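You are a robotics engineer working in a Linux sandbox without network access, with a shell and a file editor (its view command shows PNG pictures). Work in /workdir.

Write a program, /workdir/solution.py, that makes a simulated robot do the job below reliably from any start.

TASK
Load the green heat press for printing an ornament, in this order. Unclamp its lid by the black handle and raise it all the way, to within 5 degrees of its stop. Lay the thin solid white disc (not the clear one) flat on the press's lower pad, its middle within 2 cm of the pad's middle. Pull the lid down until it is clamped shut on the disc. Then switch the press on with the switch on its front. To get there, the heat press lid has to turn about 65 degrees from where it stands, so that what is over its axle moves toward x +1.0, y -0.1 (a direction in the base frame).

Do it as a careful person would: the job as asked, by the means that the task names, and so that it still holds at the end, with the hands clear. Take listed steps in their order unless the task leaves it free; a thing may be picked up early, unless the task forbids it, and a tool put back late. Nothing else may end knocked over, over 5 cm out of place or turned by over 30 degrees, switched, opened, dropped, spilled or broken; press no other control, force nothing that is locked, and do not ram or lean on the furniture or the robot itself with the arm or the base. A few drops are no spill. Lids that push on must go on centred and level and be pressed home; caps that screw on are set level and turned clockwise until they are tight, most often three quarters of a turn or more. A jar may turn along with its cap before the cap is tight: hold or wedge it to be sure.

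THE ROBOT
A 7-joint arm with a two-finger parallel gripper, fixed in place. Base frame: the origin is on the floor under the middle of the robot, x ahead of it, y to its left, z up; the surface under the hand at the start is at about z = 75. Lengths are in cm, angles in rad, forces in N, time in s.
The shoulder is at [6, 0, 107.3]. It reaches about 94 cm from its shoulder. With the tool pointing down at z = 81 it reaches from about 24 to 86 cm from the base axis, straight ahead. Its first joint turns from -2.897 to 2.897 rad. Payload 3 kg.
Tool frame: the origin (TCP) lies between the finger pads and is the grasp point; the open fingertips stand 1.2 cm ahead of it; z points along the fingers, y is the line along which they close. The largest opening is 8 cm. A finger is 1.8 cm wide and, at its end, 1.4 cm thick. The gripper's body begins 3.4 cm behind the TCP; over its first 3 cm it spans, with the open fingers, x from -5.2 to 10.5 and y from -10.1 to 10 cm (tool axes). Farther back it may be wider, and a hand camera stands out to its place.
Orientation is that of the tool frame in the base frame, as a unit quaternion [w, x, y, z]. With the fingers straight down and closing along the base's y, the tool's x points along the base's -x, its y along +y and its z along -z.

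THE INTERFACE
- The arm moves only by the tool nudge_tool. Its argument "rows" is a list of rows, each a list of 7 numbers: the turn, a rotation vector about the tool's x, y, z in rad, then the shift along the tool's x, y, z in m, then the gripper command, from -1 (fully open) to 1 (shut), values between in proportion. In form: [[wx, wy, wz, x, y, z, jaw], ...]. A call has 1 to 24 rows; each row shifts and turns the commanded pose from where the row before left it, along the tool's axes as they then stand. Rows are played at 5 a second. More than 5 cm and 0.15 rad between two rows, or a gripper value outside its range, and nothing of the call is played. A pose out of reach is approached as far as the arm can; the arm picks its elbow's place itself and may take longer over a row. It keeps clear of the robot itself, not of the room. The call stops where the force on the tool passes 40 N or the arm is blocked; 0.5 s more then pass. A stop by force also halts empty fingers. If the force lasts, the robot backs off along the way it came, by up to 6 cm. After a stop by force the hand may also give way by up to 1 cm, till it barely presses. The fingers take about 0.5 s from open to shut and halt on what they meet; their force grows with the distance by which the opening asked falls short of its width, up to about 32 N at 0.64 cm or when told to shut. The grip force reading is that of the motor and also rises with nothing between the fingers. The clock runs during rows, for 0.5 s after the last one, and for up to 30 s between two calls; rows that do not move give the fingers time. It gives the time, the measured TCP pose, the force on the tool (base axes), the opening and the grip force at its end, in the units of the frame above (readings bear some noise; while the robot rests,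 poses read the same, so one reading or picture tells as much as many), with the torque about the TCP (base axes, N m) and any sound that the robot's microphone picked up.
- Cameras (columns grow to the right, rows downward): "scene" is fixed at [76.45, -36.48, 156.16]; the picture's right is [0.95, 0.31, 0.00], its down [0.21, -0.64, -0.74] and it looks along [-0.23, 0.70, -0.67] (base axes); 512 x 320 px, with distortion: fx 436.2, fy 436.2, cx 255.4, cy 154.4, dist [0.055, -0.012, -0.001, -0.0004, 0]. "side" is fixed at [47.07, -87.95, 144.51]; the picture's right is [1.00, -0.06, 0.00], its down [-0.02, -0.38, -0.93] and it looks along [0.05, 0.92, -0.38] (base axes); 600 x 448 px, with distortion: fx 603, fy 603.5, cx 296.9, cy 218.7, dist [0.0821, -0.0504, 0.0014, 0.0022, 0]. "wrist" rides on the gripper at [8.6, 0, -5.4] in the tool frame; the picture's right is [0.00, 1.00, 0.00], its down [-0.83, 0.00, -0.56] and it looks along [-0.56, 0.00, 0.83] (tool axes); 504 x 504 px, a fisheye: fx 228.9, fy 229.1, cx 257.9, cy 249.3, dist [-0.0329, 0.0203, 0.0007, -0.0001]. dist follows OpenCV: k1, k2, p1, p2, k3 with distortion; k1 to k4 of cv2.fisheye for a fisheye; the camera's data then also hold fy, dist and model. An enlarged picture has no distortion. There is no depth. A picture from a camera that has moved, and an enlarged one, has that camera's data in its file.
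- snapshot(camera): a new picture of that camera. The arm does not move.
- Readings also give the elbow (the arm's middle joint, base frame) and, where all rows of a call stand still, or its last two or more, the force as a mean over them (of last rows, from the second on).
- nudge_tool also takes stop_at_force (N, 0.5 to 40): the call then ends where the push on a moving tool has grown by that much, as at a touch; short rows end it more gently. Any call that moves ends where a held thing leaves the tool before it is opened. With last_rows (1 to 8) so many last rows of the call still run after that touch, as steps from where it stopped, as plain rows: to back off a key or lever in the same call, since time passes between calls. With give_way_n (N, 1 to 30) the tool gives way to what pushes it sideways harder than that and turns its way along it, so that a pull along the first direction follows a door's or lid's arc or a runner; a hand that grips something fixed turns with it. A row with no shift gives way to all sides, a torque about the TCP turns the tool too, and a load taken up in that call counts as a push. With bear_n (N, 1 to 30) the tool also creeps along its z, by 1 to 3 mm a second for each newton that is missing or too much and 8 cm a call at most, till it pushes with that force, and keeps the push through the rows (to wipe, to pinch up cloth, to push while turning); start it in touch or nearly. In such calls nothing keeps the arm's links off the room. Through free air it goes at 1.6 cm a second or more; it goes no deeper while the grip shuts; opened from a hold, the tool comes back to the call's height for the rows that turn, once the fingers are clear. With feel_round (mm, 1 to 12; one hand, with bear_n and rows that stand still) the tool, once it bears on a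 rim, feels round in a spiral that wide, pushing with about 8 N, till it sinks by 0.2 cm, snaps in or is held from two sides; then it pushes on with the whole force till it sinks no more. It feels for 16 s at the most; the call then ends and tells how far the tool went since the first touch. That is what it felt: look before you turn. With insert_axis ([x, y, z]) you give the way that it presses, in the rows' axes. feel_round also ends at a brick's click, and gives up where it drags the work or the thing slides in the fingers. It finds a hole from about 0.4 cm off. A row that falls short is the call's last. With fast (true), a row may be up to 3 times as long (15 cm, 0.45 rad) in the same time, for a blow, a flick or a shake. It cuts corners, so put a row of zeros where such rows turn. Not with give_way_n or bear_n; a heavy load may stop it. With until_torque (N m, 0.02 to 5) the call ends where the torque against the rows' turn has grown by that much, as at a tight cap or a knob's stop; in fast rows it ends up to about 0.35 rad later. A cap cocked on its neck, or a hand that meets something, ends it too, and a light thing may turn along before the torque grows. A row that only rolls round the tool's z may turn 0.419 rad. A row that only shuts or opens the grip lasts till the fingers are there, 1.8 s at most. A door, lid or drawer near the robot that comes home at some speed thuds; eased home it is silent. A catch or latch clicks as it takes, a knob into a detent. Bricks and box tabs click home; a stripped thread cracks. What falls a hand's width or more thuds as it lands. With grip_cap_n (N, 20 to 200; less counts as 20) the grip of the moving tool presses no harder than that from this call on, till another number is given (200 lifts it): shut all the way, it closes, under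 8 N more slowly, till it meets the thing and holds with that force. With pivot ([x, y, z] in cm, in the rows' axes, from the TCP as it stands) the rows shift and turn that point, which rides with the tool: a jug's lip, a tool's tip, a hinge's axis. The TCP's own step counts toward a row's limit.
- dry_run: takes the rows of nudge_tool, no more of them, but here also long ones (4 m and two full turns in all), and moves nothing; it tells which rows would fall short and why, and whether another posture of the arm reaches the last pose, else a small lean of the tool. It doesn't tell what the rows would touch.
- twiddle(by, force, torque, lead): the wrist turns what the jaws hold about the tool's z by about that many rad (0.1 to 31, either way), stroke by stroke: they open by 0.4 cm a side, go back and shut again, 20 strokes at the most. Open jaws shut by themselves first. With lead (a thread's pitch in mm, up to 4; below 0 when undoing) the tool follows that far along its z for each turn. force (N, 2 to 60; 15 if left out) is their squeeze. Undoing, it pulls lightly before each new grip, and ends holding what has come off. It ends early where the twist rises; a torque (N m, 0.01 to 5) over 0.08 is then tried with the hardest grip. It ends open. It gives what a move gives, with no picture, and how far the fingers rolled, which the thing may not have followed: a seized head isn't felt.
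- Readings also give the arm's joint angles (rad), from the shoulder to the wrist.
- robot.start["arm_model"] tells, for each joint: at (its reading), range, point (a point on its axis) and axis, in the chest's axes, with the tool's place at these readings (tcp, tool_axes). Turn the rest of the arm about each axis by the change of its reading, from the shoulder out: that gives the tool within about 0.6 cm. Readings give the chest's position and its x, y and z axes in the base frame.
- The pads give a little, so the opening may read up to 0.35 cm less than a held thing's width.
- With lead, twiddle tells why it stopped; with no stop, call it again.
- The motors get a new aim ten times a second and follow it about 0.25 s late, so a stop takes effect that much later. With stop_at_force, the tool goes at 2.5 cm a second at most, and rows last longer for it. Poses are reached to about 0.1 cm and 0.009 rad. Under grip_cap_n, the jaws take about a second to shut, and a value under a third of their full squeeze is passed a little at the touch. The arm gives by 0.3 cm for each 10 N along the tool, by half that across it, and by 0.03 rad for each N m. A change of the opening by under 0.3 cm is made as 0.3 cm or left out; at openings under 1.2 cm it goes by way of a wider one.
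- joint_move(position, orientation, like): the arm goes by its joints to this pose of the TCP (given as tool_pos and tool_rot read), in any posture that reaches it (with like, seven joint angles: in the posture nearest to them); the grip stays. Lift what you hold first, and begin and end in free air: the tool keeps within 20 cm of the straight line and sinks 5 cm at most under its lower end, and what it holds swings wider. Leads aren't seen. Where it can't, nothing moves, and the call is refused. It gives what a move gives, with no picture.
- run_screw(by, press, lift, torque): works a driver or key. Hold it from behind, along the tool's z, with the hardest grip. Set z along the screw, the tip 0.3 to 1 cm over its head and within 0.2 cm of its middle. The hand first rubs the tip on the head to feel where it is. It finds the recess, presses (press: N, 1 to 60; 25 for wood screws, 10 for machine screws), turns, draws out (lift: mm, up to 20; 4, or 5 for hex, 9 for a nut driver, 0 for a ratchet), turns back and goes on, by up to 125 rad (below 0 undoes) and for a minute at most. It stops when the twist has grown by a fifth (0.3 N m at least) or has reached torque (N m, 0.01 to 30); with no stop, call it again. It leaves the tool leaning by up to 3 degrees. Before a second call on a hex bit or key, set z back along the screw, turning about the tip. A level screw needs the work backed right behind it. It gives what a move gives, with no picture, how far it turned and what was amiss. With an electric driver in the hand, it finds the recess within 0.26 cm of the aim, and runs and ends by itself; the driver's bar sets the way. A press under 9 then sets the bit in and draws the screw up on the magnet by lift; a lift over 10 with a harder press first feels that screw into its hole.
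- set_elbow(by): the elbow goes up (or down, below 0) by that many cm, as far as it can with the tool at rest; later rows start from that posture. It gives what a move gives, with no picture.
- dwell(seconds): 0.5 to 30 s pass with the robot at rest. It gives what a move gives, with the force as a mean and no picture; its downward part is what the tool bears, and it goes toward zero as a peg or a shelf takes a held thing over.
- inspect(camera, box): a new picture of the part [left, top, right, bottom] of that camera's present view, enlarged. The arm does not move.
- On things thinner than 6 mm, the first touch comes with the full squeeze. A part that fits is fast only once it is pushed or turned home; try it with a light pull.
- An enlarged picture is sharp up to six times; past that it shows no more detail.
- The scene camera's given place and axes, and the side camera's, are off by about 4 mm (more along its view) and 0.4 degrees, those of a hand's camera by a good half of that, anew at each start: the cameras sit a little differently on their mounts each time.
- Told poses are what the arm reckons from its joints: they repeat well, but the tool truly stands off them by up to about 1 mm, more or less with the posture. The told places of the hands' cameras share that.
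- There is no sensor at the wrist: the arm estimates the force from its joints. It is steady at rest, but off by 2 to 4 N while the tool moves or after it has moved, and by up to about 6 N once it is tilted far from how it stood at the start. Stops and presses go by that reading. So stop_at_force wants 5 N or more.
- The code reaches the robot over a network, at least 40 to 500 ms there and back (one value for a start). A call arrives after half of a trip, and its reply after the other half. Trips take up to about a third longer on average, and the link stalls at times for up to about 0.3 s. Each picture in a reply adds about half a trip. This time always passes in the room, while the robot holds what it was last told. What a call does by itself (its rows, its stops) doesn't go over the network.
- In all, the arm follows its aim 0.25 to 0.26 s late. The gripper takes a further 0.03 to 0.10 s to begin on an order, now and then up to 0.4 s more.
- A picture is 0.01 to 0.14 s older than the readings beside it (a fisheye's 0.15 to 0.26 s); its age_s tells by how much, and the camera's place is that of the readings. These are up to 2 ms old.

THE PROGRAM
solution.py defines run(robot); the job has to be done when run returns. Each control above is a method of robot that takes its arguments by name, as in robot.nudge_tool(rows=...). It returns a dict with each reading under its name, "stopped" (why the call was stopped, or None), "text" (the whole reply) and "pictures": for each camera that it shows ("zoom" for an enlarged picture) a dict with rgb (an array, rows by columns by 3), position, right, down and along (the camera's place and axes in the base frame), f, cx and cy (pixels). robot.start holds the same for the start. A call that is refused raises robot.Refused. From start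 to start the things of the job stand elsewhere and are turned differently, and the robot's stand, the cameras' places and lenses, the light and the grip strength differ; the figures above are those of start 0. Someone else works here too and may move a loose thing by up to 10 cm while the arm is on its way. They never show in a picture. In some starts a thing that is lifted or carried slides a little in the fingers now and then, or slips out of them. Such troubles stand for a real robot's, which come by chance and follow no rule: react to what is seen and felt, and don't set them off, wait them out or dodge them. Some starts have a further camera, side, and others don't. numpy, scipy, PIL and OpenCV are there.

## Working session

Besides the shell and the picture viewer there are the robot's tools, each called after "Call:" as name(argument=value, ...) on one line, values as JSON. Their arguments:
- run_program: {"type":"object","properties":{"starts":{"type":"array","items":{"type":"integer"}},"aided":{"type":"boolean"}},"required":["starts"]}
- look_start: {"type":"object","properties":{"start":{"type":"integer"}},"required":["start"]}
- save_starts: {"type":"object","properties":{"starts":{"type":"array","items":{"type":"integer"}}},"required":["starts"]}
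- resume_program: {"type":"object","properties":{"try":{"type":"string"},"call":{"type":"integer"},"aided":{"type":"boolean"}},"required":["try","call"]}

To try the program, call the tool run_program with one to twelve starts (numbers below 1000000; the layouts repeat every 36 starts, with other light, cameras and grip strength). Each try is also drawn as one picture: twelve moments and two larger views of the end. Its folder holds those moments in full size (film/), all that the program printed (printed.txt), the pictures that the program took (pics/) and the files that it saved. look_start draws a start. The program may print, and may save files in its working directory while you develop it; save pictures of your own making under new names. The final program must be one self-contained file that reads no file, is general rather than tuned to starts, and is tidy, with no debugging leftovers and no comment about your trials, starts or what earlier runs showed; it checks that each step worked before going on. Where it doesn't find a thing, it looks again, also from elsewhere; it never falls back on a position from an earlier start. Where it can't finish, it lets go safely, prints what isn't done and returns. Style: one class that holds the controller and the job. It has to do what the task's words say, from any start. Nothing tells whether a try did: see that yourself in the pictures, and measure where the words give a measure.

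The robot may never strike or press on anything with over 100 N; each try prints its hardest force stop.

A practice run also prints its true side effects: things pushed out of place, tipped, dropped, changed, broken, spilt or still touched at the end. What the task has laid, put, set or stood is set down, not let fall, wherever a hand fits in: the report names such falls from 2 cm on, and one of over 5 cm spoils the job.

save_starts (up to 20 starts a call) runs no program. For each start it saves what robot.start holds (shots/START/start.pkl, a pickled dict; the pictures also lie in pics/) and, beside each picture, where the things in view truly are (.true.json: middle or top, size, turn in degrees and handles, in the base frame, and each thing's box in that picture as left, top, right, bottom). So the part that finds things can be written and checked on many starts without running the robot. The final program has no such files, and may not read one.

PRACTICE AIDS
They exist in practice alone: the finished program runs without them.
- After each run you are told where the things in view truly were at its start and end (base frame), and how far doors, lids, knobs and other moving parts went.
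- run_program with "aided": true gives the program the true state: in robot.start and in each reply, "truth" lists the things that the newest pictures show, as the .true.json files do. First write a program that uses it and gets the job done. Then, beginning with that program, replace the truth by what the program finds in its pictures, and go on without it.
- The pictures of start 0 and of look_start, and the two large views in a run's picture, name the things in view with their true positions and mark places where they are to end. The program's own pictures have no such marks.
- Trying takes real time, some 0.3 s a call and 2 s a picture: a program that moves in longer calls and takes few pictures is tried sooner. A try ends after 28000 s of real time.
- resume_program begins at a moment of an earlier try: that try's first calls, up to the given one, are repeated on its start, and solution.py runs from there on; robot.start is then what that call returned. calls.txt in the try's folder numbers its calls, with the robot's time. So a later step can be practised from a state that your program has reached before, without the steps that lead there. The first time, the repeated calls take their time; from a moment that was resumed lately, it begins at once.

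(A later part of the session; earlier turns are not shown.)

```bash
cd /workdir && md5sum tools/main.py tools/final_v1.py solution.py && wc -l tools/main.py && sed -n 1,420p tools/main.py
```

```text
ba31ba71a56a51dce0787b8b08c34ed2  tools/main.py
ba31ba71a56a51dce0787b8b08c34ed2  tools/final_v1.py
5765209b2cb263a776ca456d7d6ca925  solution.py
698 tools/main.py
"""Loads the green heat press: raise the lid, lay the white disc on the pad, clamp the lid, switch on.

Lengths are in cm and angles in degrees. The press's own frame has its origin on the floor under the
middle of the pad: u runs back to the hinge, v to the left, z up. Things are found by sliding models
of their outlines over pictures from the hand's camera.
"""
import cv2
import numpy as np
from scipy.ndimage import gaussian_filter, map_coordinates
from scipy.spatial.transform import Rotation

UP = np.array([0.0, 0.0, 1.0])
TABLE_Z = 75.0
PAD_Z = 81.0
FRONT_U = -9.0                  # the front of the press's base
BASE_TOP_Z = 79.1
PIVOT = np.array([16.0, 0.0, 85.0])
HANDLE = np.array([-11.5, 0.0, 90.0])
HANDLE_WIDTH = 2.4
LID_STOP = 65.0
CLAMP_RANGE = 9.0               # below this angle the clamp pulls the lid shut
SWITCH_OFF = np.array([-9.7, -4.3, 77.1])
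SWITCH_TRAVEL = 1.4             # toward -v
DISC_PLACE = (-0.4, -0.5)       # a little off the pad's middle, to keep the hand off the lid and a wall
DISC_RADIUS = 3.7               # of its white face
DISC_THICKNESS = 0.3
DISC_WIDTH = 7.45               # the opening of the jaws round it
TABLE_TILT = 4.0                # of the hand as it picks the disc up
PAD_TILT = 11.0                 # of the hand under the open lid
MACHINES_U = -8.0               # the machines' fronts, at the height of the hand's body
WALL_V = 9.0                    # a wall may stand this close beside the press
NEAR_BASE = 39.0                # nearer than this to the base axis, the hand has to lean toward the robot
FINGERTIP_CORNERS = np.array([(0.9, 0, 1.2), (-0.9, 0, 1.2)])
HAND_CORNERS = np.array([(x, y, -3.4) for x in (-2.5, 2.5) for y in (-10.1, 10.1)]
                        + [(-5.2, y, -4.3) for y in (-1.8, 1.8)])
FULL_GAP = 8.0
# The last three joints, in rad. Left to itself, the wrist may bend backward and run into its limit.
WRIST_FOR_LOOKING = (-0.4, 0.7, 0.9)
WRIST_FOR_HANDLE = (-1.8, 0.9, 0.8)
WRIST_FOR_SWITCH = (-1.2, 0.9, 1.8)


# ---------------------------------------------------------------- geometry and pictures

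def turn(axis, degrees):
    return Rotation.from_euler(axis, degrees, degrees=True).as_matrix()


def bearing(vector):
    return np.degrees(np.arctan2(vector[1], vector[0]))


def tool_axes(yaw, tilt, roll=0.0):
    """Fingers down, leaning by tilt toward the heading yaw, then rolled about themselves."""
    return turn("z", yaw) @ turn("y", 180 - tilt) @ turn("z", roll)


def circle(count, middle=0.0, half=180.0):
    """Level unit vectors spread over an arc."""
    angles = np.radians(middle + half * ((2 * np.arange(count) + 1) / count - 1))
    return np.stack([np.cos(angles), np.sin(angles), 0 * angles], -1)


def square(centre, extent, step):
    """A level grid of points round a centre."""
    x, y = np.meshgrid(*[np.arange(-extent, extent + step / 2, step)] * 2)
    return centre + np.stack([x, y, 0 * x], -1)


def on_lid(points, angle):
    """Where points of the shut lid come to lie at a lid angle, in the press's frame."""
    return PIVOT + (np.asarray(points) - PIVOT) @ turn("y", angle).T


def on_table(poses, points):
    """Points of the press in the base frame, for each of its poses (x, y, yaw)."""
    cos, sin = np.cos(np.radians(poses[:, 2:])), np.sin(np.radians(poses[:, 2:]))
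    u, v, z = points.T
    return np.stack([poses[:, :1] + cos * u - sin * v, poses[:, 1:2] + sin * u + cos * v, z + 0 * cos], -1)


def project(pic, points):
    """The columns and rows at which base-frame points appear in a picture."""
    offset = np.asarray(points, float) - pic["position"]
    x, y, z = (offset @ np.asarray(pic[axis]) for axis in ("right", "down", "along"))
    k = pic.get("dist")
    if pic.get("model") == "fisheye":
        radius = np.hypot(x, y) + 1e-9
        angle = np.arctan2(radius, z)
        gain = angle * np.polyval([*k[::-1], 1], angle ** 2) / radius
    else:
        gain = 1 / np.maximum(z, 1e-3)
        if k is not None:
            gain = gain * np.polyval([k[1], k[0], 1], np.minimum((x * x + y * y) * gain ** 2, 1))
    return np.stack([pic["cx"] + pic["f"] * gain * x, pic["cy"] + pic.get("fy", pic["f"]) * gain * y], -1)


def sample(image, pic, points, outside="nearest"):
    """An image's values at base-frame points."""
    at = project(pic, points)
    return map_coordinates(image, [at[..., 1], at[..., 0]], order=1, mode=outside)


def shades(pic, place, blur):
    """Measures of colour that exposure leaves alone, blurred by so many cm at a place."""
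    sigma = max(0.6, blur * pic["f"] / np.linalg.norm(place - pic["position"]))
    r, g, b = cv2.split(pic["rgb"].astype(np.float32))
    unlit = np.clip(2 * g - r, 0, g)        # leaves out the display's red digits
    r, g, b, unlit = (cv2.GaussianBlur(plane, (0, 0), sigma) for plane in (r, g, b, unlit))

    def excess(more, less):
        return (more - less) / (more + less + 10)

    return {"light": np.log((r + g + b) / 3 + 8), "dark": -np.log(unlit + 8), "brown": excess(r, b),
            "yellow": excess(np.minimum(r, g), b), "red": excess(r, np.maximum(g, b))}


def outline(shade, contrast, corners, spacing=0.4):
    """A flat polygon that has more of a shade than its surround, as edge points with inward normals."""
    corners = np.array(corners, float)
    following = np.roll(corners, -1, 0)
    axis = np.cross(corners, following).sum(0)
    points, normals = [], []
    for a, b in zip(corners, following):
        count = max(1, round(np.linalg.norm(b - a) / spacing))
        inward = np.cross(axis, b - a)
        points += [a + (b - a) * (i + 0.5) / count for i in range(count)]
        normals += [inward / np.linalg.norm(inward)] * count
    return shade, contrast, np.array(points), np.array(normals)


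def front_plate(u, right, left, bottom, top):
    return [(u, right, bottom), (u, left, bottom), (u, left, top), (u, right, top)]


DISPLAY = outline("dark", 1.0, front_plate(FRONT_U, 0.35, 7.68, 76.4, 78.05))
SWITCH_LEGEND = outline("light", 0.8, front_plate(FRONT_U, -6.72, -3.28, 77.98, 78.87))
LABEL_CORNERS = front_plate(-8.22, -6.05, 6.05, 83.35, 84.66)
LABEL = outline("yellow", 0.5, LABEL_CORNERS)
# An open finger's black pad as the hand's camera sees it, laid on the tool's y-z plane.
FINGER_PAD = [(3.61, -0.97), (4.36, -0.98), (5.31, 0.02), (5.46, 0.02), (5.46, 1.7), (4.27, 1.68), (4.08, 1.38),
              (4.08, 1.16), (3.86, 1.03), (3.68, 0.62), (3.61, 0.03), (3.75, -0.18), (3.61, -0.39)]
FINGERS = [outline("dark", 0.8, [(0, side * y, z) for y, z in FINGER_PAD], 0.2) for side in (1, -1)]


def fit(pic, outlines, place, guess, span, per_cm, coarse, fine):
    """Searches, coarse to fine, for the parameters at which outlines lie on the picture's edges.

    place(parameters, points) puts model points into the base frame; per_cm tells how much of each
    parameter moves them by 1 cm. Gives the parameters and a score from -1 to 1.
    """
    best, span, per_cm = (np.array(value, float) for value in (guess, span, per_cm))
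    middle = place(best[None], outlines[0][2]).mean((0, 1))
    step = coarse
    while step > 0.01:
        reach = max(step, fine)
        images = shades(pic, middle, reach / 2)
        ticks = [np.arange(-n, n + 1) * step * k for n, k in zip(np.round(span / per_cm / step), per_cm)]
        tries = best + np.stack(np.meshgrid(*ticks), -1).reshape(-1, len(best))
        scores = 0
        for shade, contrast, points, normals in outlines:
            inside, outside = (sample(images[shade], pic, place(tries, points + side * reach * normals))
                               for side in (1, -1))
            scores = scores + np.tanh((inside - outside) / contrast).mean(1) / len(outlines)
        best, span, step = tries[scores.argmax()], 1.5 * step * per_cm, step / 2
    return best, scores.max()


def green_place(pics):
    """The place within reach that most pictures show in the press's blue-green, or None."""
    points = square(np.array([0, 0, PAD_Z + 2]), 100, 1.0)
    votes = 0
    for pic in pics:
        rgb = cv2.GaussianBlur(pic["rgb"].astype(np.float32), (0, 0), 1)
        white = np.median(rgb[rgb.sum(2) >= np.percentile(rgb.sum(2), 60)], 0)
        r, g, b = cv2.split(rgb * (white[1] / white))
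        green = (g - r > 0.16 * (g + r + 10)) & (b - r > 0.5 * (g - r)) & (b < 1.12 * g)
        votes = votes + sample(green.astype(np.float32), pic, points, "constant")
    distance = np.linalg.norm(points[..., :2], axis=-1)
    votes = gaussian_filter(votes * (distance > 35) * (distance < 100), 6)
    return points.reshape(-1, 3)[votes.argmax()] if votes.max() > 0.2 else None


def round_things(pic, centre, extent, count):
    """The likeliest middles of bright, disc-sized circles on the level of centre, best first."""
    step = 0.15
    points = square(centre, extent, step)
    light = sample(shades(pic, centre, 0.1)["light"], pic, points)

    def shifted(by):
        matrix = np.float32([[1, 0, -by[0] / step], [0, 1, -by[1] / step]])
        return cv2.warpAffine(light, matrix, light.shape, borderMode=cv2.BORDER_REPLICATE)

    score = np.mean([np.tanh((shifted((DISC_RADIUS - 0.35) * way) - shifted((DISC_RADIUS + 0.2) * way)) / 0.05)
                     for way in circle(32)], 0)
    score -= 0.7 * np.maximum(gaussian_filter(score, 1.5 / step), 0)
    found = []
    while len(found) < count and score.max() > 0.4:
        found.append(points.reshape(-1, 3)[score.argmax()])
        score[np.linalg.norm(points - found[-1], axis=-1) < 3] = 0
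    return found


def fit_disc(pic, guess):
    """Fits a circle to the half of a disc's edge that faces the camera, where its rim shows.

    Gives the middle, the radius, the edge's score and by how much the rim is browner than the face.
    """
    ways = circle(60, bearing(pic["position"] - guess), 95)

    def place(circles, points):
        x, y, radius = circles.T[:, :, None]
        scale = radius / DISC_RADIUS
        return np.stack([x + scale * points[:, 0], y + scale * points[:, 1], guess[2] + 0 * scale * points[:, 2]], -1)

    (x, y, radius), score = fit(pic, [("light", 0.4, DISC_RADIUS * ways, -ways)], place,
                                [*guess[:2], DISC_RADIUS], [0.7, 0.7, 0.25], [1, 1, 1], 0.12, 0.05)
    middle, near = np.array([x, y, guess[2]]), ways[15:45]
    brown = shades(pic, middle, 0.02)["brown"]
    rim, face = middle + (radius + 0.06) * near - 0.12 * UP, middle + (radius - 0.4) * near
    return middle, radius, score, np.median(sample(brown, pic, rim) - sample(brown, pic, face))


# ---------------------------------------------------------------- the controller and the job

class HeatPressJob:
    def __init__(self, robot):
        self.robot = robot
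        self.reading = robot.start
        self.aim = None                     # the pose last commanded, while it is known
        self.gap = FULL_GAP                 # the opening last commanded
        self.holding = None                 # "handle", "disc" or None
        self.clicked = False
        self.camera_shift = np.zeros(3)     # from the hand camera's told place to its true one, in tool axes
        self.first_pose = self.place, self.axes
        self.press = None                   # x, y, yaw
        self.lid = 0.0

    # ---- moving

    @property
    def place(self):
        return np.array(self.reading["tool_pos"], float)

    @property
    def axes(self):
        w, x, y, z = self.reading["tool_rot"]
        return Rotation.from_quat([x, y, z, w]).as_matrix()

    def play(self, rows, **options):
        """Plays rows with the present opening; tells whether they ran to their end."""
        jaw = 1 - 2 * self.gap / FULL_GAP
        for first in range(0, len(rows), 24):
            self.reading = self.robot.nudge_tool(
                rows=[[*map(float, row), jaw] for row in rows[first:first + 24]], **options)
            self.clicked |= "click" in self.reading["text"]
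            if self.reading["stopped"] or "out of reach" in self.reading["text"]:
                self.aim = None
                return False
        return True

    def move(self, *poses, step=4.0, **options):
        """Leads the tool along straight lines through poses, by step cm a row; tells whether it wasn't stopped.

        Rows go on from the commanded pose, which the measured one stands in for unless the handle is held.
        """
        place, axes = self.place, self.axes
        if self.aim and (self.holding == "handle" or (
                np.linalg.norm(self.aim[0] - place) < 0.15
                and Rotation.from_matrix(axes.T @ self.aim[1]).magnitude() < 0.012)):
            place, axes = self.aim
        rows = []
        for next_place, next_axes in poses:
            shift, spin = next_place - place, Rotation.from_matrix(axes.T @ next_axes).as_rotvec()
            count = int(max(np.linalg.norm(shift) / step, np.linalg.norm(spin) / 0.13)) + 1
            for _ in range(count):
                rows.append([*spin / count, *axes.T @ shift / count / 100])
                axes = axes @ Rotation.from_rotvec(spin / count).as_matrix()
            place = next_place
        self.aim = place, axes
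        return self.play(rows + [[0] * 6] * 2, **options)

    def travel(self, *poses, step=4.0):
        """A move through free air, which has to arrive."""
        if not self.move(*poses, step=step):
            raise RuntimeError(f"the arm did not arrive ({self.reading['stopped'] or 'out of reach'})")

    def take_posture(self, place, axes, wrist):
        """Goes to a pose by the joints, the wrist's three near the given angles and the elbow up on the right."""
        x, y, z, w = Rotation.from_matrix(axes).as_quat()
        heading = np.radians(bearing(place - 20 * axes[:, 2]))
        self.aim = None
        self.reading = self.robot.joint_move(position=place.tolist(), orientation=[float(n) for n in (w, x, y, z)],
                                             like=[float(heading) - 0.4, 0.4, 0.4, 2.2, *wrist])
        if self.reading["stopped"]:
            raise RuntimeError(f"the arm did not arrive ({self.reading['stopped']})")

    def set_gap(self, gap, **options):
        self.gap = gap
        self.play([[0] * 6] * 2, **options)
        return self.reading["finger_gap"]

    def back_off(self, distance):
        self.move((self.place - distance * self.axes[:, 2], self.axes), step=2)

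    def touch_down(self, place, axes, surface):
        """Lowers the fingertips gently on to a surface; tells how far over it they were stopped."""
        spot = place * [1, 1, 0] + (surface - (FINGERTIP_CORNERS @ axes[2]).min()) * UP
        if self.move((spot + 0.6 * UP, axes), step=0.3, stop_at_force=8):
            self.move((spot + 0.5 * UP, axes))
            self.move((spot - 0.25 * UP, axes), step=0.05, stop_at_force=5)
        return self.place[2] - spot[2]

    # ---- the press's frame

    def at(self, *point):
        """Points of the press's frame, given as u, v, z or as an array, in the base frame."""
        return np.squeeze(point) @ turn("z", self.press[2]).T + [*self.press[:2], 0]

    def local(self, place):
        return (place - [*self.press[:2], 0]) @ turn("z", self.press[2])

    def facing(self, tilt, yaw=0.0, roll=0.0):
        return tool_axes(self.press[2] + yaw, tilt, roll)

    def handle_pose(self, angle, pull=0.0):
        """The grip on the handle, pulled toward the front by so much. Near the clamp it turns with the lid."""
        return self.at(on_lid(HANDLE, angle) - [pull, 0, 0]), self.facing(max(74 - angle, 52), roll=-90)

    # ---- seeing

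    def look(self, points):
        """An enlarged picture of some points from the hand's camera."""
        camera = dict(self.robot.start["pictures"]["wrist"])
        first_place, first_axes = self.first_pose
        at = project(camera, first_place + (np.asarray(points) - self.place) @ self.axes @ first_axes.T)
        size = np.array(camera["rgb"].shape[1::-1])
        low = np.clip(at.min(0), 0, size - 41)
        high = np.clip(at.max(0), low + 40, size - 1)
        pic = dict(self.robot.inspect(camera="wrist", box=[int(edge) for edge in (*low, *high)])["pictures"]["zoom"])
        pic["position"] = np.array(pic["position"]) + self.axes @ self.camera_shift
        return pic

    def calibrate(self):
        """Finds the hand camera's true place from where it sees the open fingers."""
        place, axes = self.place, self.axes
        pic = self.look(place + np.array([(0, y, z) for y in (-6, 6) for z in (-1.5, 2.5)]) @ axes.T)
        shift, score = fit(pic, FINGERS, lambda shifts, points: place + (points - shifts[:, None]) @ axes.T,
                           [0, 0, 0], [1, 1, 1], [1, 1, 1], 0.2, 0.06)
        if score > 0.4:
            self.camera_shift += shift

    def search_green(self):
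        """The press's rough place, from all cameras, turning the hand round the robot where needed."""
        for heading in (None, 0, 50, 100, -50, -100):
            if heading is not None:
                for way in np.linspace(bearing(self.place), heading, 4):
                    self.travel((turn("z", way) @ [45, 0, 118], tool_axes(way, 10)))
            place = green_place([self.robot.snapshot(camera=name)["pictures"][name]
                                 for name in self.robot.start["pictures"]])
            if place is not None:
                yield place

    def find_press(self):
        """Finds the press without knowing where it stood, its lid being as last seen."""
        label = outline("yellow", 0.5, on_lid(LABEL_CORNERS, self.lid))
        for rough in self.search_green():
            heading = bearing(rough)
            self.travel((rough + turn("z", heading) @ [-35, 0, 26], tool_axes(heading, 10 + 0.4 * self.lid)))
            self.calibrate()
            pic = self.look(np.vstack([rough + 17 * circle(8) + rise * UP for rise in (-6, 0.4 * self.lid)]))
            pose, score = fit(pic, [label, DISPLAY, SWITCH_LEGEND], on_table,
                              [*rough[:2], heading], [9, 9, 60], [1, 1, 6], 0.6, 0.12)
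            if score > 0.35:
                self.press = pose
                return
        raise RuntimeError("the press is not to be seen")

    def measure_press(self, highest_lid):
        """Renews the press's pose and its lid's angle from where the hand is; tells whether it could."""
        angles = np.linspace(0, highest_lid, 3)
        pic = self.look(self.at(np.vstack([front_plate(FRONT_U, -11, 11, TABLE_Z - 1, PAD_Z)]
                                          + [on_lid(front_plate(-8, -8, 8, 81, 87), a) for a in angles])))
        pose, score = fit(pic, [DISPLAY, SWITCH_LEGEND], on_table, self.press, [2.4, 2.4, 8], [1, 1, 6], 0.3, 0.12)
        (lid,), lid_score = fit(
            pic, [LABEL], lambda tries, points: np.array([on_table(pose[None], on_lid(points, a))[0] for a, in tries]),
            [highest_lid / 2], [highest_lid / 2 + 3], [2.4], 0.3, 0.12)
        if score < 0.35 or lid_score < 0.2:
            return False
        self.press, self.lid = pose, lid
        return True

    def overview(self):
        """Measures the press and its lid from in front of it, searching anew if it has gone."""
        for side in (-4, -12, -4):
            pose = self.at(-26, side, 112), self.facing(35, -side - 4)
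            if not self.move(pose):
                self.take_posture(*pose, WRIST_FOR_LOOKING)
            if self.measure_press(LID_STOP + 3):
                return
            if side == -12:
                self.find_press()
        raise RuntimeError("the press can't be made out")

    def see_disc(self, centre, extent, brown=-1.0):
        """The middle of the white disc's face, on the level of centre and near it, or None.

        The clear disc is wider, and has neither a strong edge nor a brown rim.
        """
        for guess in round_things(self.look(centre + extent * circle(8)), centre, extent, 4):
            middle, radius, edge, rim = fit_disc(self.look(guess + 5.5 * circle(8)), guess)
            if edge > 0.5 and abs(radius - DISC_RADIUS) < 0.12 and rim > brown:
                return middle
        return None

    def find_disc(self):
        """Searches the table in front of the machines for the white disc."""
        for u, v in ((-30, -20), (-24, -35), (-24, -3), (-30, -55)):
            self.travel((self.at(u, v, 112), self.facing(0)))
            disc = self.see_disc(self.at(-26, v, TABLE_Z + DISC_THICKNESS), 36)
```

```bash
cd /workdir && sed -n 420,1000p tools/main.py
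```

```text
            disc = self.see_disc(self.at(-26, v, TABLE_Z + DISC_THICKNESS), 36)
            if disc is not None:
                return disc
        raise RuntimeError("the white disc is not to be seen")

    def disc_on_pad(self):
        return self.see_disc(self.at(-2, 0, PAD_Z + DISC_THICKNESS), 9)

    def leaning_disc(self, v, span):
        """The middle of the white disc's face where it leans against the press's front, near v, or None."""
        def place(tries, points):
            side, slope, slack, skew = tries.T
            cos, sin = np.cos(np.radians(slope)), np.sin(np.radians(slope))
            foot = FRONT_U + slack - cos * np.minimum(DISC_WIDTH, (BASE_TOP_Z - TABLE_Z) / sin)
            middle = np.stack([foot + DISC_RADIUS * cos - DISC_THICKNESS * sin, side,
                               TABLE_Z + DISC_RADIUS * sin + DISC_THICKNESS * cos], -1)
            turned = points @ turn("yz", np.stack([-slope, skew], -1)).transpose(0, 2, 1)
            return self.at(middle[:, None] + turned).reshape(turned.shape)

        ring = circle(40)
        pic = self.look(self.at(FRONT_U - 3, v, TABLE_Z + 3) + (span + 5) * circle(8))
        best, score = fit(pic, [("light", 0.2, DISC_RADIUS * ring, -ring)], place,
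                          [v, 45, 0, 0], [span, 30, 0.3, 30], [1, 10, 1, 30], 0.3, 0.08)
        return place(best[None], np.zeros((1, 3))).ravel() if score > 0.7 and best[1] > 10 else None

    def switch_position(self):
        """How far the red slider stands toward its mark I, as a share of its travel."""
        offsets = np.array([(0, v, z) for v in np.arange(-3.5, 2, 0.05) for z in np.arange(-0.5, 0.51, 0.1)])
        points = self.at(SWITCH_OFF + offsets)
        pic = self.look(self.at(SWITCH_OFF + front_plate(0, -5, 4, -3, 3)))
        red = sample(shades(pic, points[0], 0.03)["red"], pic, points) > 0.25
        return -offsets[red, 1].mean() / SWITCH_TRAVEL if red.sum() > 60 else 0.0

    # ---- the lid

    def take_handle(self):
        """Grips the handle of the lid as it stands; tells whether the fingers have it."""
        place, axes = self.handle_pose(self.lid)
        self.gap = 6.0
        self.take_posture(self.at(self.local(place - 16 * axes[:, 2]) - [0, 6, 0]), axes, WRIST_FOR_HANDLE)
        self.travel((place - 10 * axes[:, 2], axes))
        if self.lid < CLAMP_RANGE and not self.measure_press(CLAMP_RANGE):
            self.leave_handle()
            return False
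        place, axes = self.handle_pose(self.lid)
        self.travel((place - 5 * axes[:, 2], axes), step=1.5)
        if self.move((place, axes), step=0.5, stop_at_force=10):
            self.holding = "handle"
            self.set_gap(HANDLE_WIDTH + 0.6)
            if abs(self.set_gap(0, grip_cap_n=200) - HANDLE_WIDTH) < 0.35:
                return True
        self.leave_handle()
        return False

    def leave_handle(self):
        self.set_gap(6.0)
        self.holding = None
        self.back_off(10)
        self.gap = FULL_GAP
        self.travel((self.at(-25, -6, 110), self.facing(35, roll=-55)))

    def unclamp(self):
        """Lifts the lid out of its clamp. A pull toward the front keeps the press from tipping back."""
        slip = self.place - self.handle_pose(self.lid)[0]
        poses = []
        for angle in np.linspace(self.lid, CLAMP_RANGE, 19):
            place, axes = self.handle_pose(angle, np.interp(angle, [0, 3, 6, CLAMP_RANGE], [0, 0.5, 0.5, 0.2]))
            poses.append((place + slip, axes))
        moved = self.move(*poses)
        return moved and abs(self.reading["finger_gap"] - HANDLE_WIDTH) < 0.35

    def swing(self, start, end, step=1.5, **options):
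        """Leads the handle along its arc in loose fingers, which let it turn."""
        self.set_gap(HANDLE_WIDTH + 0.4)
        angles = np.linspace(start, end, int(abs(end - start) / 2.5) + 2)
        return self.move(*map(self.handle_pose, angles), step=step, **options)

    def open_lid(self):
        for _ in range(4):
            if self.take_handle():
                if self.lid > CLAMP_RANGE or self.unclamp():
                    if self.swing(max(self.lid, CLAMP_RANGE), LID_STOP - 3):
                        self.swing(LID_STOP - 3, LID_STOP + 1.5, step=0.15, stop_at_force=6)
                self.leave_handle()
            self.overview()
            if self.lid > LID_STOP - 3:
                return
        raise RuntimeError("the lid did not open")

    def close_lid(self):
        for _ in range(4):
            self.clicked = False
            if self.take_handle():
                if self.lid < CLAMP_RANGE or self.swing(self.lid, CLAMP_RANGE):
                    self.set_gap(0)
                    angles = np.linspace(min(self.lid, CLAMP_RANGE), -1, 21)
                    if self.move(*(self.handle_pose(angle, 0.15) for angle in angles)) and not self.clicked:
                        self.move(self.handle_pose(-3), step=0.1, stop_at_force=25)
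                self.leave_handle()
            self.overview()
            if self.lid < (1.5 if self.clicked else 0.7):
                return
        raise RuntimeError("the lid did not clamp")

    # ---- the disc

    def clear_spot(self, place, rise):
        """A spot over the table near a place, where the hand can turn: off the machines, a wall and the robot."""
        u, v, _ = self.local(place * max(1, (NEAR_BASE + 4) / np.linalg.norm(place[:2])))
        return self.at(min(u, -17), min(v, -3), place[2] + rise)

    def grip_angles(self, disc, missed):
        """A tilt and a yaw that give the hand room at the disc, passing over yaws that have missed it."""
        depth = self.local(disc)[0]
        if disc[2] > PAD_Z:
            return np.interp(depth, [DISC_PLACE[0], 4], [PAD_TILT, 24]), 0
        tilt = np.interp(depth, [MACHINES_U - 7, MACHINES_U + 2], [TABLE_TILT, 16])
        tilt = np.interp(np.linalg.norm(disc[:2]), [NEAR_BASE - 9, NEAR_BASE + 2], [-15, tilt])

        def merit(yaw):
            u, v, _ = (self.local(disc) + HAND_CORNERS @ tool_axes(yaw, tilt).T).T
            return min(MACHINES_U - u.max(), WALL_V - v.max(), 1.0) - abs(yaw) / 200 - missed.count(yaw) / 2

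        return tilt, max((0, 25, -25, 50, 70, 85), key=merit)

    def line_up(self, disc, axes):
        """Brings the open fingers over the disc; gives its middle as seen from there, or None."""
        self.travel((self.clear_spot(disc, 8), axes))
        for _ in range(3):
            self.travel((disc + 4 * UP, axes), step=2)
            self.calibrate()
            guess, disc = disc, self.see_disc(disc, 13, brown=0.03)
            if disc is None or not 0.3 < np.linalg.norm(disc - guess) < 1.5:
                break
        return disc

    def pick_disc(self, disc):
        """Grips the disc by its rim with the lowest part of the fingertips; tells whether they have it."""
        missed = []
        for _ in range(4):
            tilt, yaw = self.grip_angles(disc, missed)
            axes = self.facing(tilt, yaw)
            disc = self.line_up(disc, axes)
            if disc is not None and np.linalg.norm((disc - self.place)[:2]) < 0.6:
                spot = disc + np.clip(tilt / 30, -0.3, 0.3) * turn("z", self.press[2] + yaw)[:, 0]
                self.travel((spot + 2.3 * UP, axes), step=1)
                if (self.touch_down(spot, axes, disc[2] - DISC_THICKNESS) < 0.3
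                        and abs(self.set_gap(0, grip_cap_n=25) - DISC_WIDTH) < 0.25):
                    self.holding = "disc"
                    return True
                missed.append(yaw)
            self.leave_disc()
            if disc is None:
                break
        return False

    def carry_disc(self):
        """Carries the disc, low over the table, and sets it down on the pad.

        Close to the base the hand leans the wrong way for the pad: then it sets the disc down farther out.
        """
        lifted = self.place + 1.7 * UP
        u, v, z = self.local(lifted)
        tilt = np.degrees(np.arccos(-self.axes[2, 2]))
        level, leaning = self.facing(tilt), self.facing(max(tilt, PAD_TILT))
        way, surface = [(self.at(*DISC_PLACE, PAD_Z + 3), leaning)], PAD_Z
        if np.linalg.norm(lifted[:2]) < NEAR_BASE:
            way, surface = [(self.clear_spot(lifted, 0), self.axes)], TABLE_Z
        elif z < PAD_Z:
            way = [(self.at(min(u, -19), min(v, -2.5), z), self.axes), (self.at(-19, -2.5, z), level),
                   (self.at(-16.5, -2.5, 80), level), (self.at(-13.5, -2, PAD_Z + 3), leaning), *way]
        arrived = self.move((lifted, self.axes), *way, step=1.5)
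        if abs(self.reading["finger_gap"] - DISC_WIDTH) > 0.4:
            print("The disc has left the fingers; looking for it again.")
        elif arrived:
            self.touch_down(*way[-1], surface)
        else:
            raise RuntimeError(f"the disc could not be carried ({self.reading['stopped'] or 'out of reach'})")

    def leave_disc(self):
        self.set_gap(FULL_GAP)
        self.holding = None
        place, axes = self.place, self.axes
        self.travel((place - 2.5 * axes[:, 2], axes), (self.clear_spot(place, 8), axes), step=2)

    def lay_flat(self, disc):
        """Draws a leaning disc off the press by its sides and lowers it: it turns flat between the fingers."""
        axes = self.facing(20)
        self.travel((self.clear_spot(disc, 8), axes), (disc - 5 * axes[:, 2], axes), step=2)
        self.calibrate()
        disc = self.leaning_disc(self.local(disc)[1], 1)
        if disc is not None:
            self.travel((disc - 3 * axes[:, 2], axes), step=1)
            self.move((disc - 0.4 * axes[:, 2], axes), step=0.15, stop_at_force=8)
            if abs(self.set_gap(0, grip_cap_n=25) - DISC_WIDTH) < 0.4:
                self.holding = "disc"
                u, v, z = self.local(self.place)
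                self.move((self.at(u - 10, v - 2, z + 0.3), axes), (self.at(u - 8, v - 2, TABLE_Z + 2.3), axes), step=1)
                self.touch_down(self.place, axes, TABLE_Z)
        self.leave_disc()

    def load_disc(self):
        for _ in range(8):
            disc = self.disc_on_pad()
            if disc is not None and np.linalg.norm(self.local(disc)[:2]) < 1.5:
                return
            leaning = self.leaning_disc(0, 9) if disc is None else None
            if leaning is not None:
                self.lay_flat(leaning)
            elif self.pick_disc(self.find_disc() if disc is None else disc):
                self.carry_disc()
                self.leave_disc()
            self.overview()
            if self.lid < LID_STOP - 4:
                self.open_lid()
        raise RuntimeError("the disc did not get on to the pad")

    # ---- the switch

    def switch_on(self):
        """Slides the switch with the inner side of one open finger, the hand leaning under the handle."""
        front = self.at(-22, -4, 96), self.facing(5)
        for attempt in range(5):
            self.travel(front)
            if not self.measure_press(CLAMP_RANGE):
                self.overview()
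                continue
            position = self.switch_position()
            if position > 0.75:
                return
            axes = self.facing(34, -25, -8)
            v, z = -6.2, 77.95
            self.take_posture(self.at(-23, -7, 86), axes, WRIST_FOR_SWITCH)
            self.travel((self.at(-17.5, v, z + 0.5), axes), step=2)
            self.travel((self.at(-16, v, z), axes), step=1)
            if self.move((self.at(-13, v, z), axes), step=0.3, stop_at_force=8):
                self.move((self.at(-11.4, v, z), axes), step=0.07, stop_at_force=6)
            u = self.local(self.place)[0] - 0.2
            self.move((self.at(u, v, z), axes))
            self.clicked = False
            self.move((self.at(u, -8.8 - 0.15 * attempt, z), axes), step=0.15)
            self.move((self.at(u, -7.3, z), axes), step=0.5)
            self.travel((self.at(-17.5, -7.3, z + 0.5), axes), (self.at(-22, v, 84), axes), step=1.5)
        raise RuntimeError("the switch did not stay on")

    # ---- the job

    def let_go(self):
        """Sets down or frees what the hand holds, and draws it back."""
        if self.holding == "disc":
            self.move((self.place - 10 * UP, self.axes), step=0.1, stop_at_force=5)
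        self.set_gap(FULL_GAP)
        self.holding = None
        self.back_off(8)

    def attempt(self, *steps):
        """Tells whether the steps worked; where one didn't, says why and lets go."""
        try:
            for step in steps:
                step()
        except (RuntimeError, self.robot.Refused) as trouble:
            print(f"Trouble: {trouble}.")
            self.let_go()
            return False
        return True

    def run(self):
        steps = [("find the press", self.find_press), ("raise the lid", self.open_lid),
                 ("lay the disc on the pad", self.load_disc), ("clamp the lid", self.close_lid),
                 ("switch the press on", self.switch_on)]
        for index, (_, step) in enumerate(steps):
            if not (self.attempt(step) or index > 0 and self.attempt(self.overview, step)):
                print(f"Not done: {', '.join(name for name, _ in steps[index:])}.")
                return
        print("The disc is clamped in the press and the press is on.")


def run(robot):
    HeatPressJob(robot).run()
```

```bash
cd /workdir && cat tools/lg.py tools/ik.py tools/shim.py mk.sh; ls runs | tail -50
```

```text
import re,numpy as np,glob
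def rows(d):
    out=[]
    for l in open(d+'/log.txt'):
        if ' elb ' not in l: continue
        a=[np.array(x.split(),float) for x in re.findall(r'\[(.*?)\]',l)[:4]]
        t=l.split()
        out.append(dict(n=int(t[0]),t=float(t[1]),who=t[2],p=a[0],F=a[1],elb=a[2],q=a[3],gap=float(re.search(r'gap (\S+)',l).group(1)),stop='STOP' in l,line=l))
    return out
def press(d):
    for l in open(d+'/log.txt'):
        if 'fit yellow 3' in l: return np.array(re.search(r'\[(.*?)\]',l).group(1).split(),float)
from geo import *
M=shot(0)[0]['arm_model']; AT=np.array(M['at']); RG=np.array(M['range']); PT=np.array(M['point'])+[0,0,107.3]; AX=np.array(M['axis']); AX/=np.linalg.norm(AX,axis=1)[:,None]
TCP=np.array(M['tcp'])+[0,0,107.3]; TR=Rot.from_matrix(np.array(M['tool_axes']).T).as_matrix()
def fk(q):
    R=np.eye(3);t=np.zeros(3);P=[];A=[]
    for i in range(7):
        p=R@PT[i]+t;a=R@AX[i];P.append(p);A.append(a)
        Q=Rot.from_rotvec(a*(q[i]-AT[i])).as_matrix(); R=Q@R; t=Q@(t-p)+p
    return R@TCP+t,R@TR,np.array(P),np.array(A)
def ik(p,R,q,q3=0):
    q=np.array(q,float)
    for it in range(150):
        x,X,P,A=fk(q); e=np.r_[(p-x)/30,Rot.from_matrix(R@X.T).as_rotvec(),q3-q[2]]
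        J=np.vstack([np.cross(A,x-P).T/30,A.T,np.eye(7)[2]])
        d=np.linalg.solve(J.T@J+1e-4*np.eye(7),J.T@e); q+=d*min(1,.2/abs(d).max())
        if abs(e).max()<1e-4: break
    return q,abs(e).max()


# ======== test shim
import sys, functools
np.set_printoptions(suppress=True, linewidth=200)
_LOG = open("log.txt", "w")
def log(*a):
    print(*a, file=_LOG, flush=True)
_fit, _fit_disc = fit, fit_disc
def fit(pic, outlines, *a):
    r = _fit(pic, outlines, *a)
    if outlines[0][:2] != ("light", 0.4): log("   fit", outlines[0][0], len(outlines), r[0].round(2), round(float(r[1]), 2))
    return r
def fit_disc(pic, guess):
    r = _fit_disc(pic, guess)
    log("   disc", JOB.local(r[0]).round(2), "r %.2f e %.2f b %.2f" % tuple(r[1:]))
    return r
class Proxy:
    def __init__(s, robot):
        s.r = robot; s.start = robot.start; s.Refused = robot.Refused; s.n = 0
    def __getattr__(s, name):
        f = getattr(s.r, name)
        def g(**k):
            out = f(**k); s.n += 1
            if name not in ("inspect", "snapshot", "dry_run") and JOB.press is not None:
                fr = sys._getframe(1); names = []
                while fr and len(names) < 5:
                    if fr.f_code.co_name not in ("play", "move", "travel", "g"): names.append(fr.f_code.co_name)
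                    fr = fr.f_back
                F = np.array(out["wrist_force"]) @ turn("z", JOB.press[2])
                txt = out["text"]
                log("%3d %5.1f %-24s" % (s.n, out["time"], "<".join(names[:2])), JOB.local(np.array(out["tool_pos"])).round(2), "F", F.round(0), "gap", out["finger_gap"],
                    "elb", JOB.local(np.array(out["elbow"])).round(0), "q", np.array(out["joint angles"]).round(2), ("STOP " + out["stopped"][:80]) if out["stopped"] else "",
                    " ".join(w for w in ("click", "thud", "short", "crack") if w in txt))
                if "short" in txt: log("      ", txt[:400].replace("\n", " | "))
            return out
        return g
def make(robot, cls=None):
    global JOB
    JOB = (cls or HeatPressJob)(Proxy(robot))
    return JOB
def run(robot):
    make(robot).run()
#!/bin/bash
# mk.sh [test.py] : solution.py = tools/main.py + shim (+ test)
(sed '/^def run(robot)/,$d' tools/main.py; cat tools/shim.py; [ -n "$1" ] && cat "$1") > solution.py
python -m py_compile solution.py
023_start4
024_start200
024_start201
024_start202
024_start203
024_start204
024_start205
024_start206
024_start207
024_start208
024_start209
024_start210
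024_start211
025_start1
025_start4
025_start5
026_start1
026_start5
027_start1
027_start5
028_start1
028_start5
028_start8
029_start212
029_start213
029_start214
029_start215
029_start216
029_start217
029_start218
029_start219
029_start220
029_start221
029_start222
029_start223
030_start224
030_start225
030_start226
030_start227
030_start228
030_start229
030_start230
030_start231
030_start232
030_start233
030_start234
030_start235
031_start225
031_start231
031_start233
```

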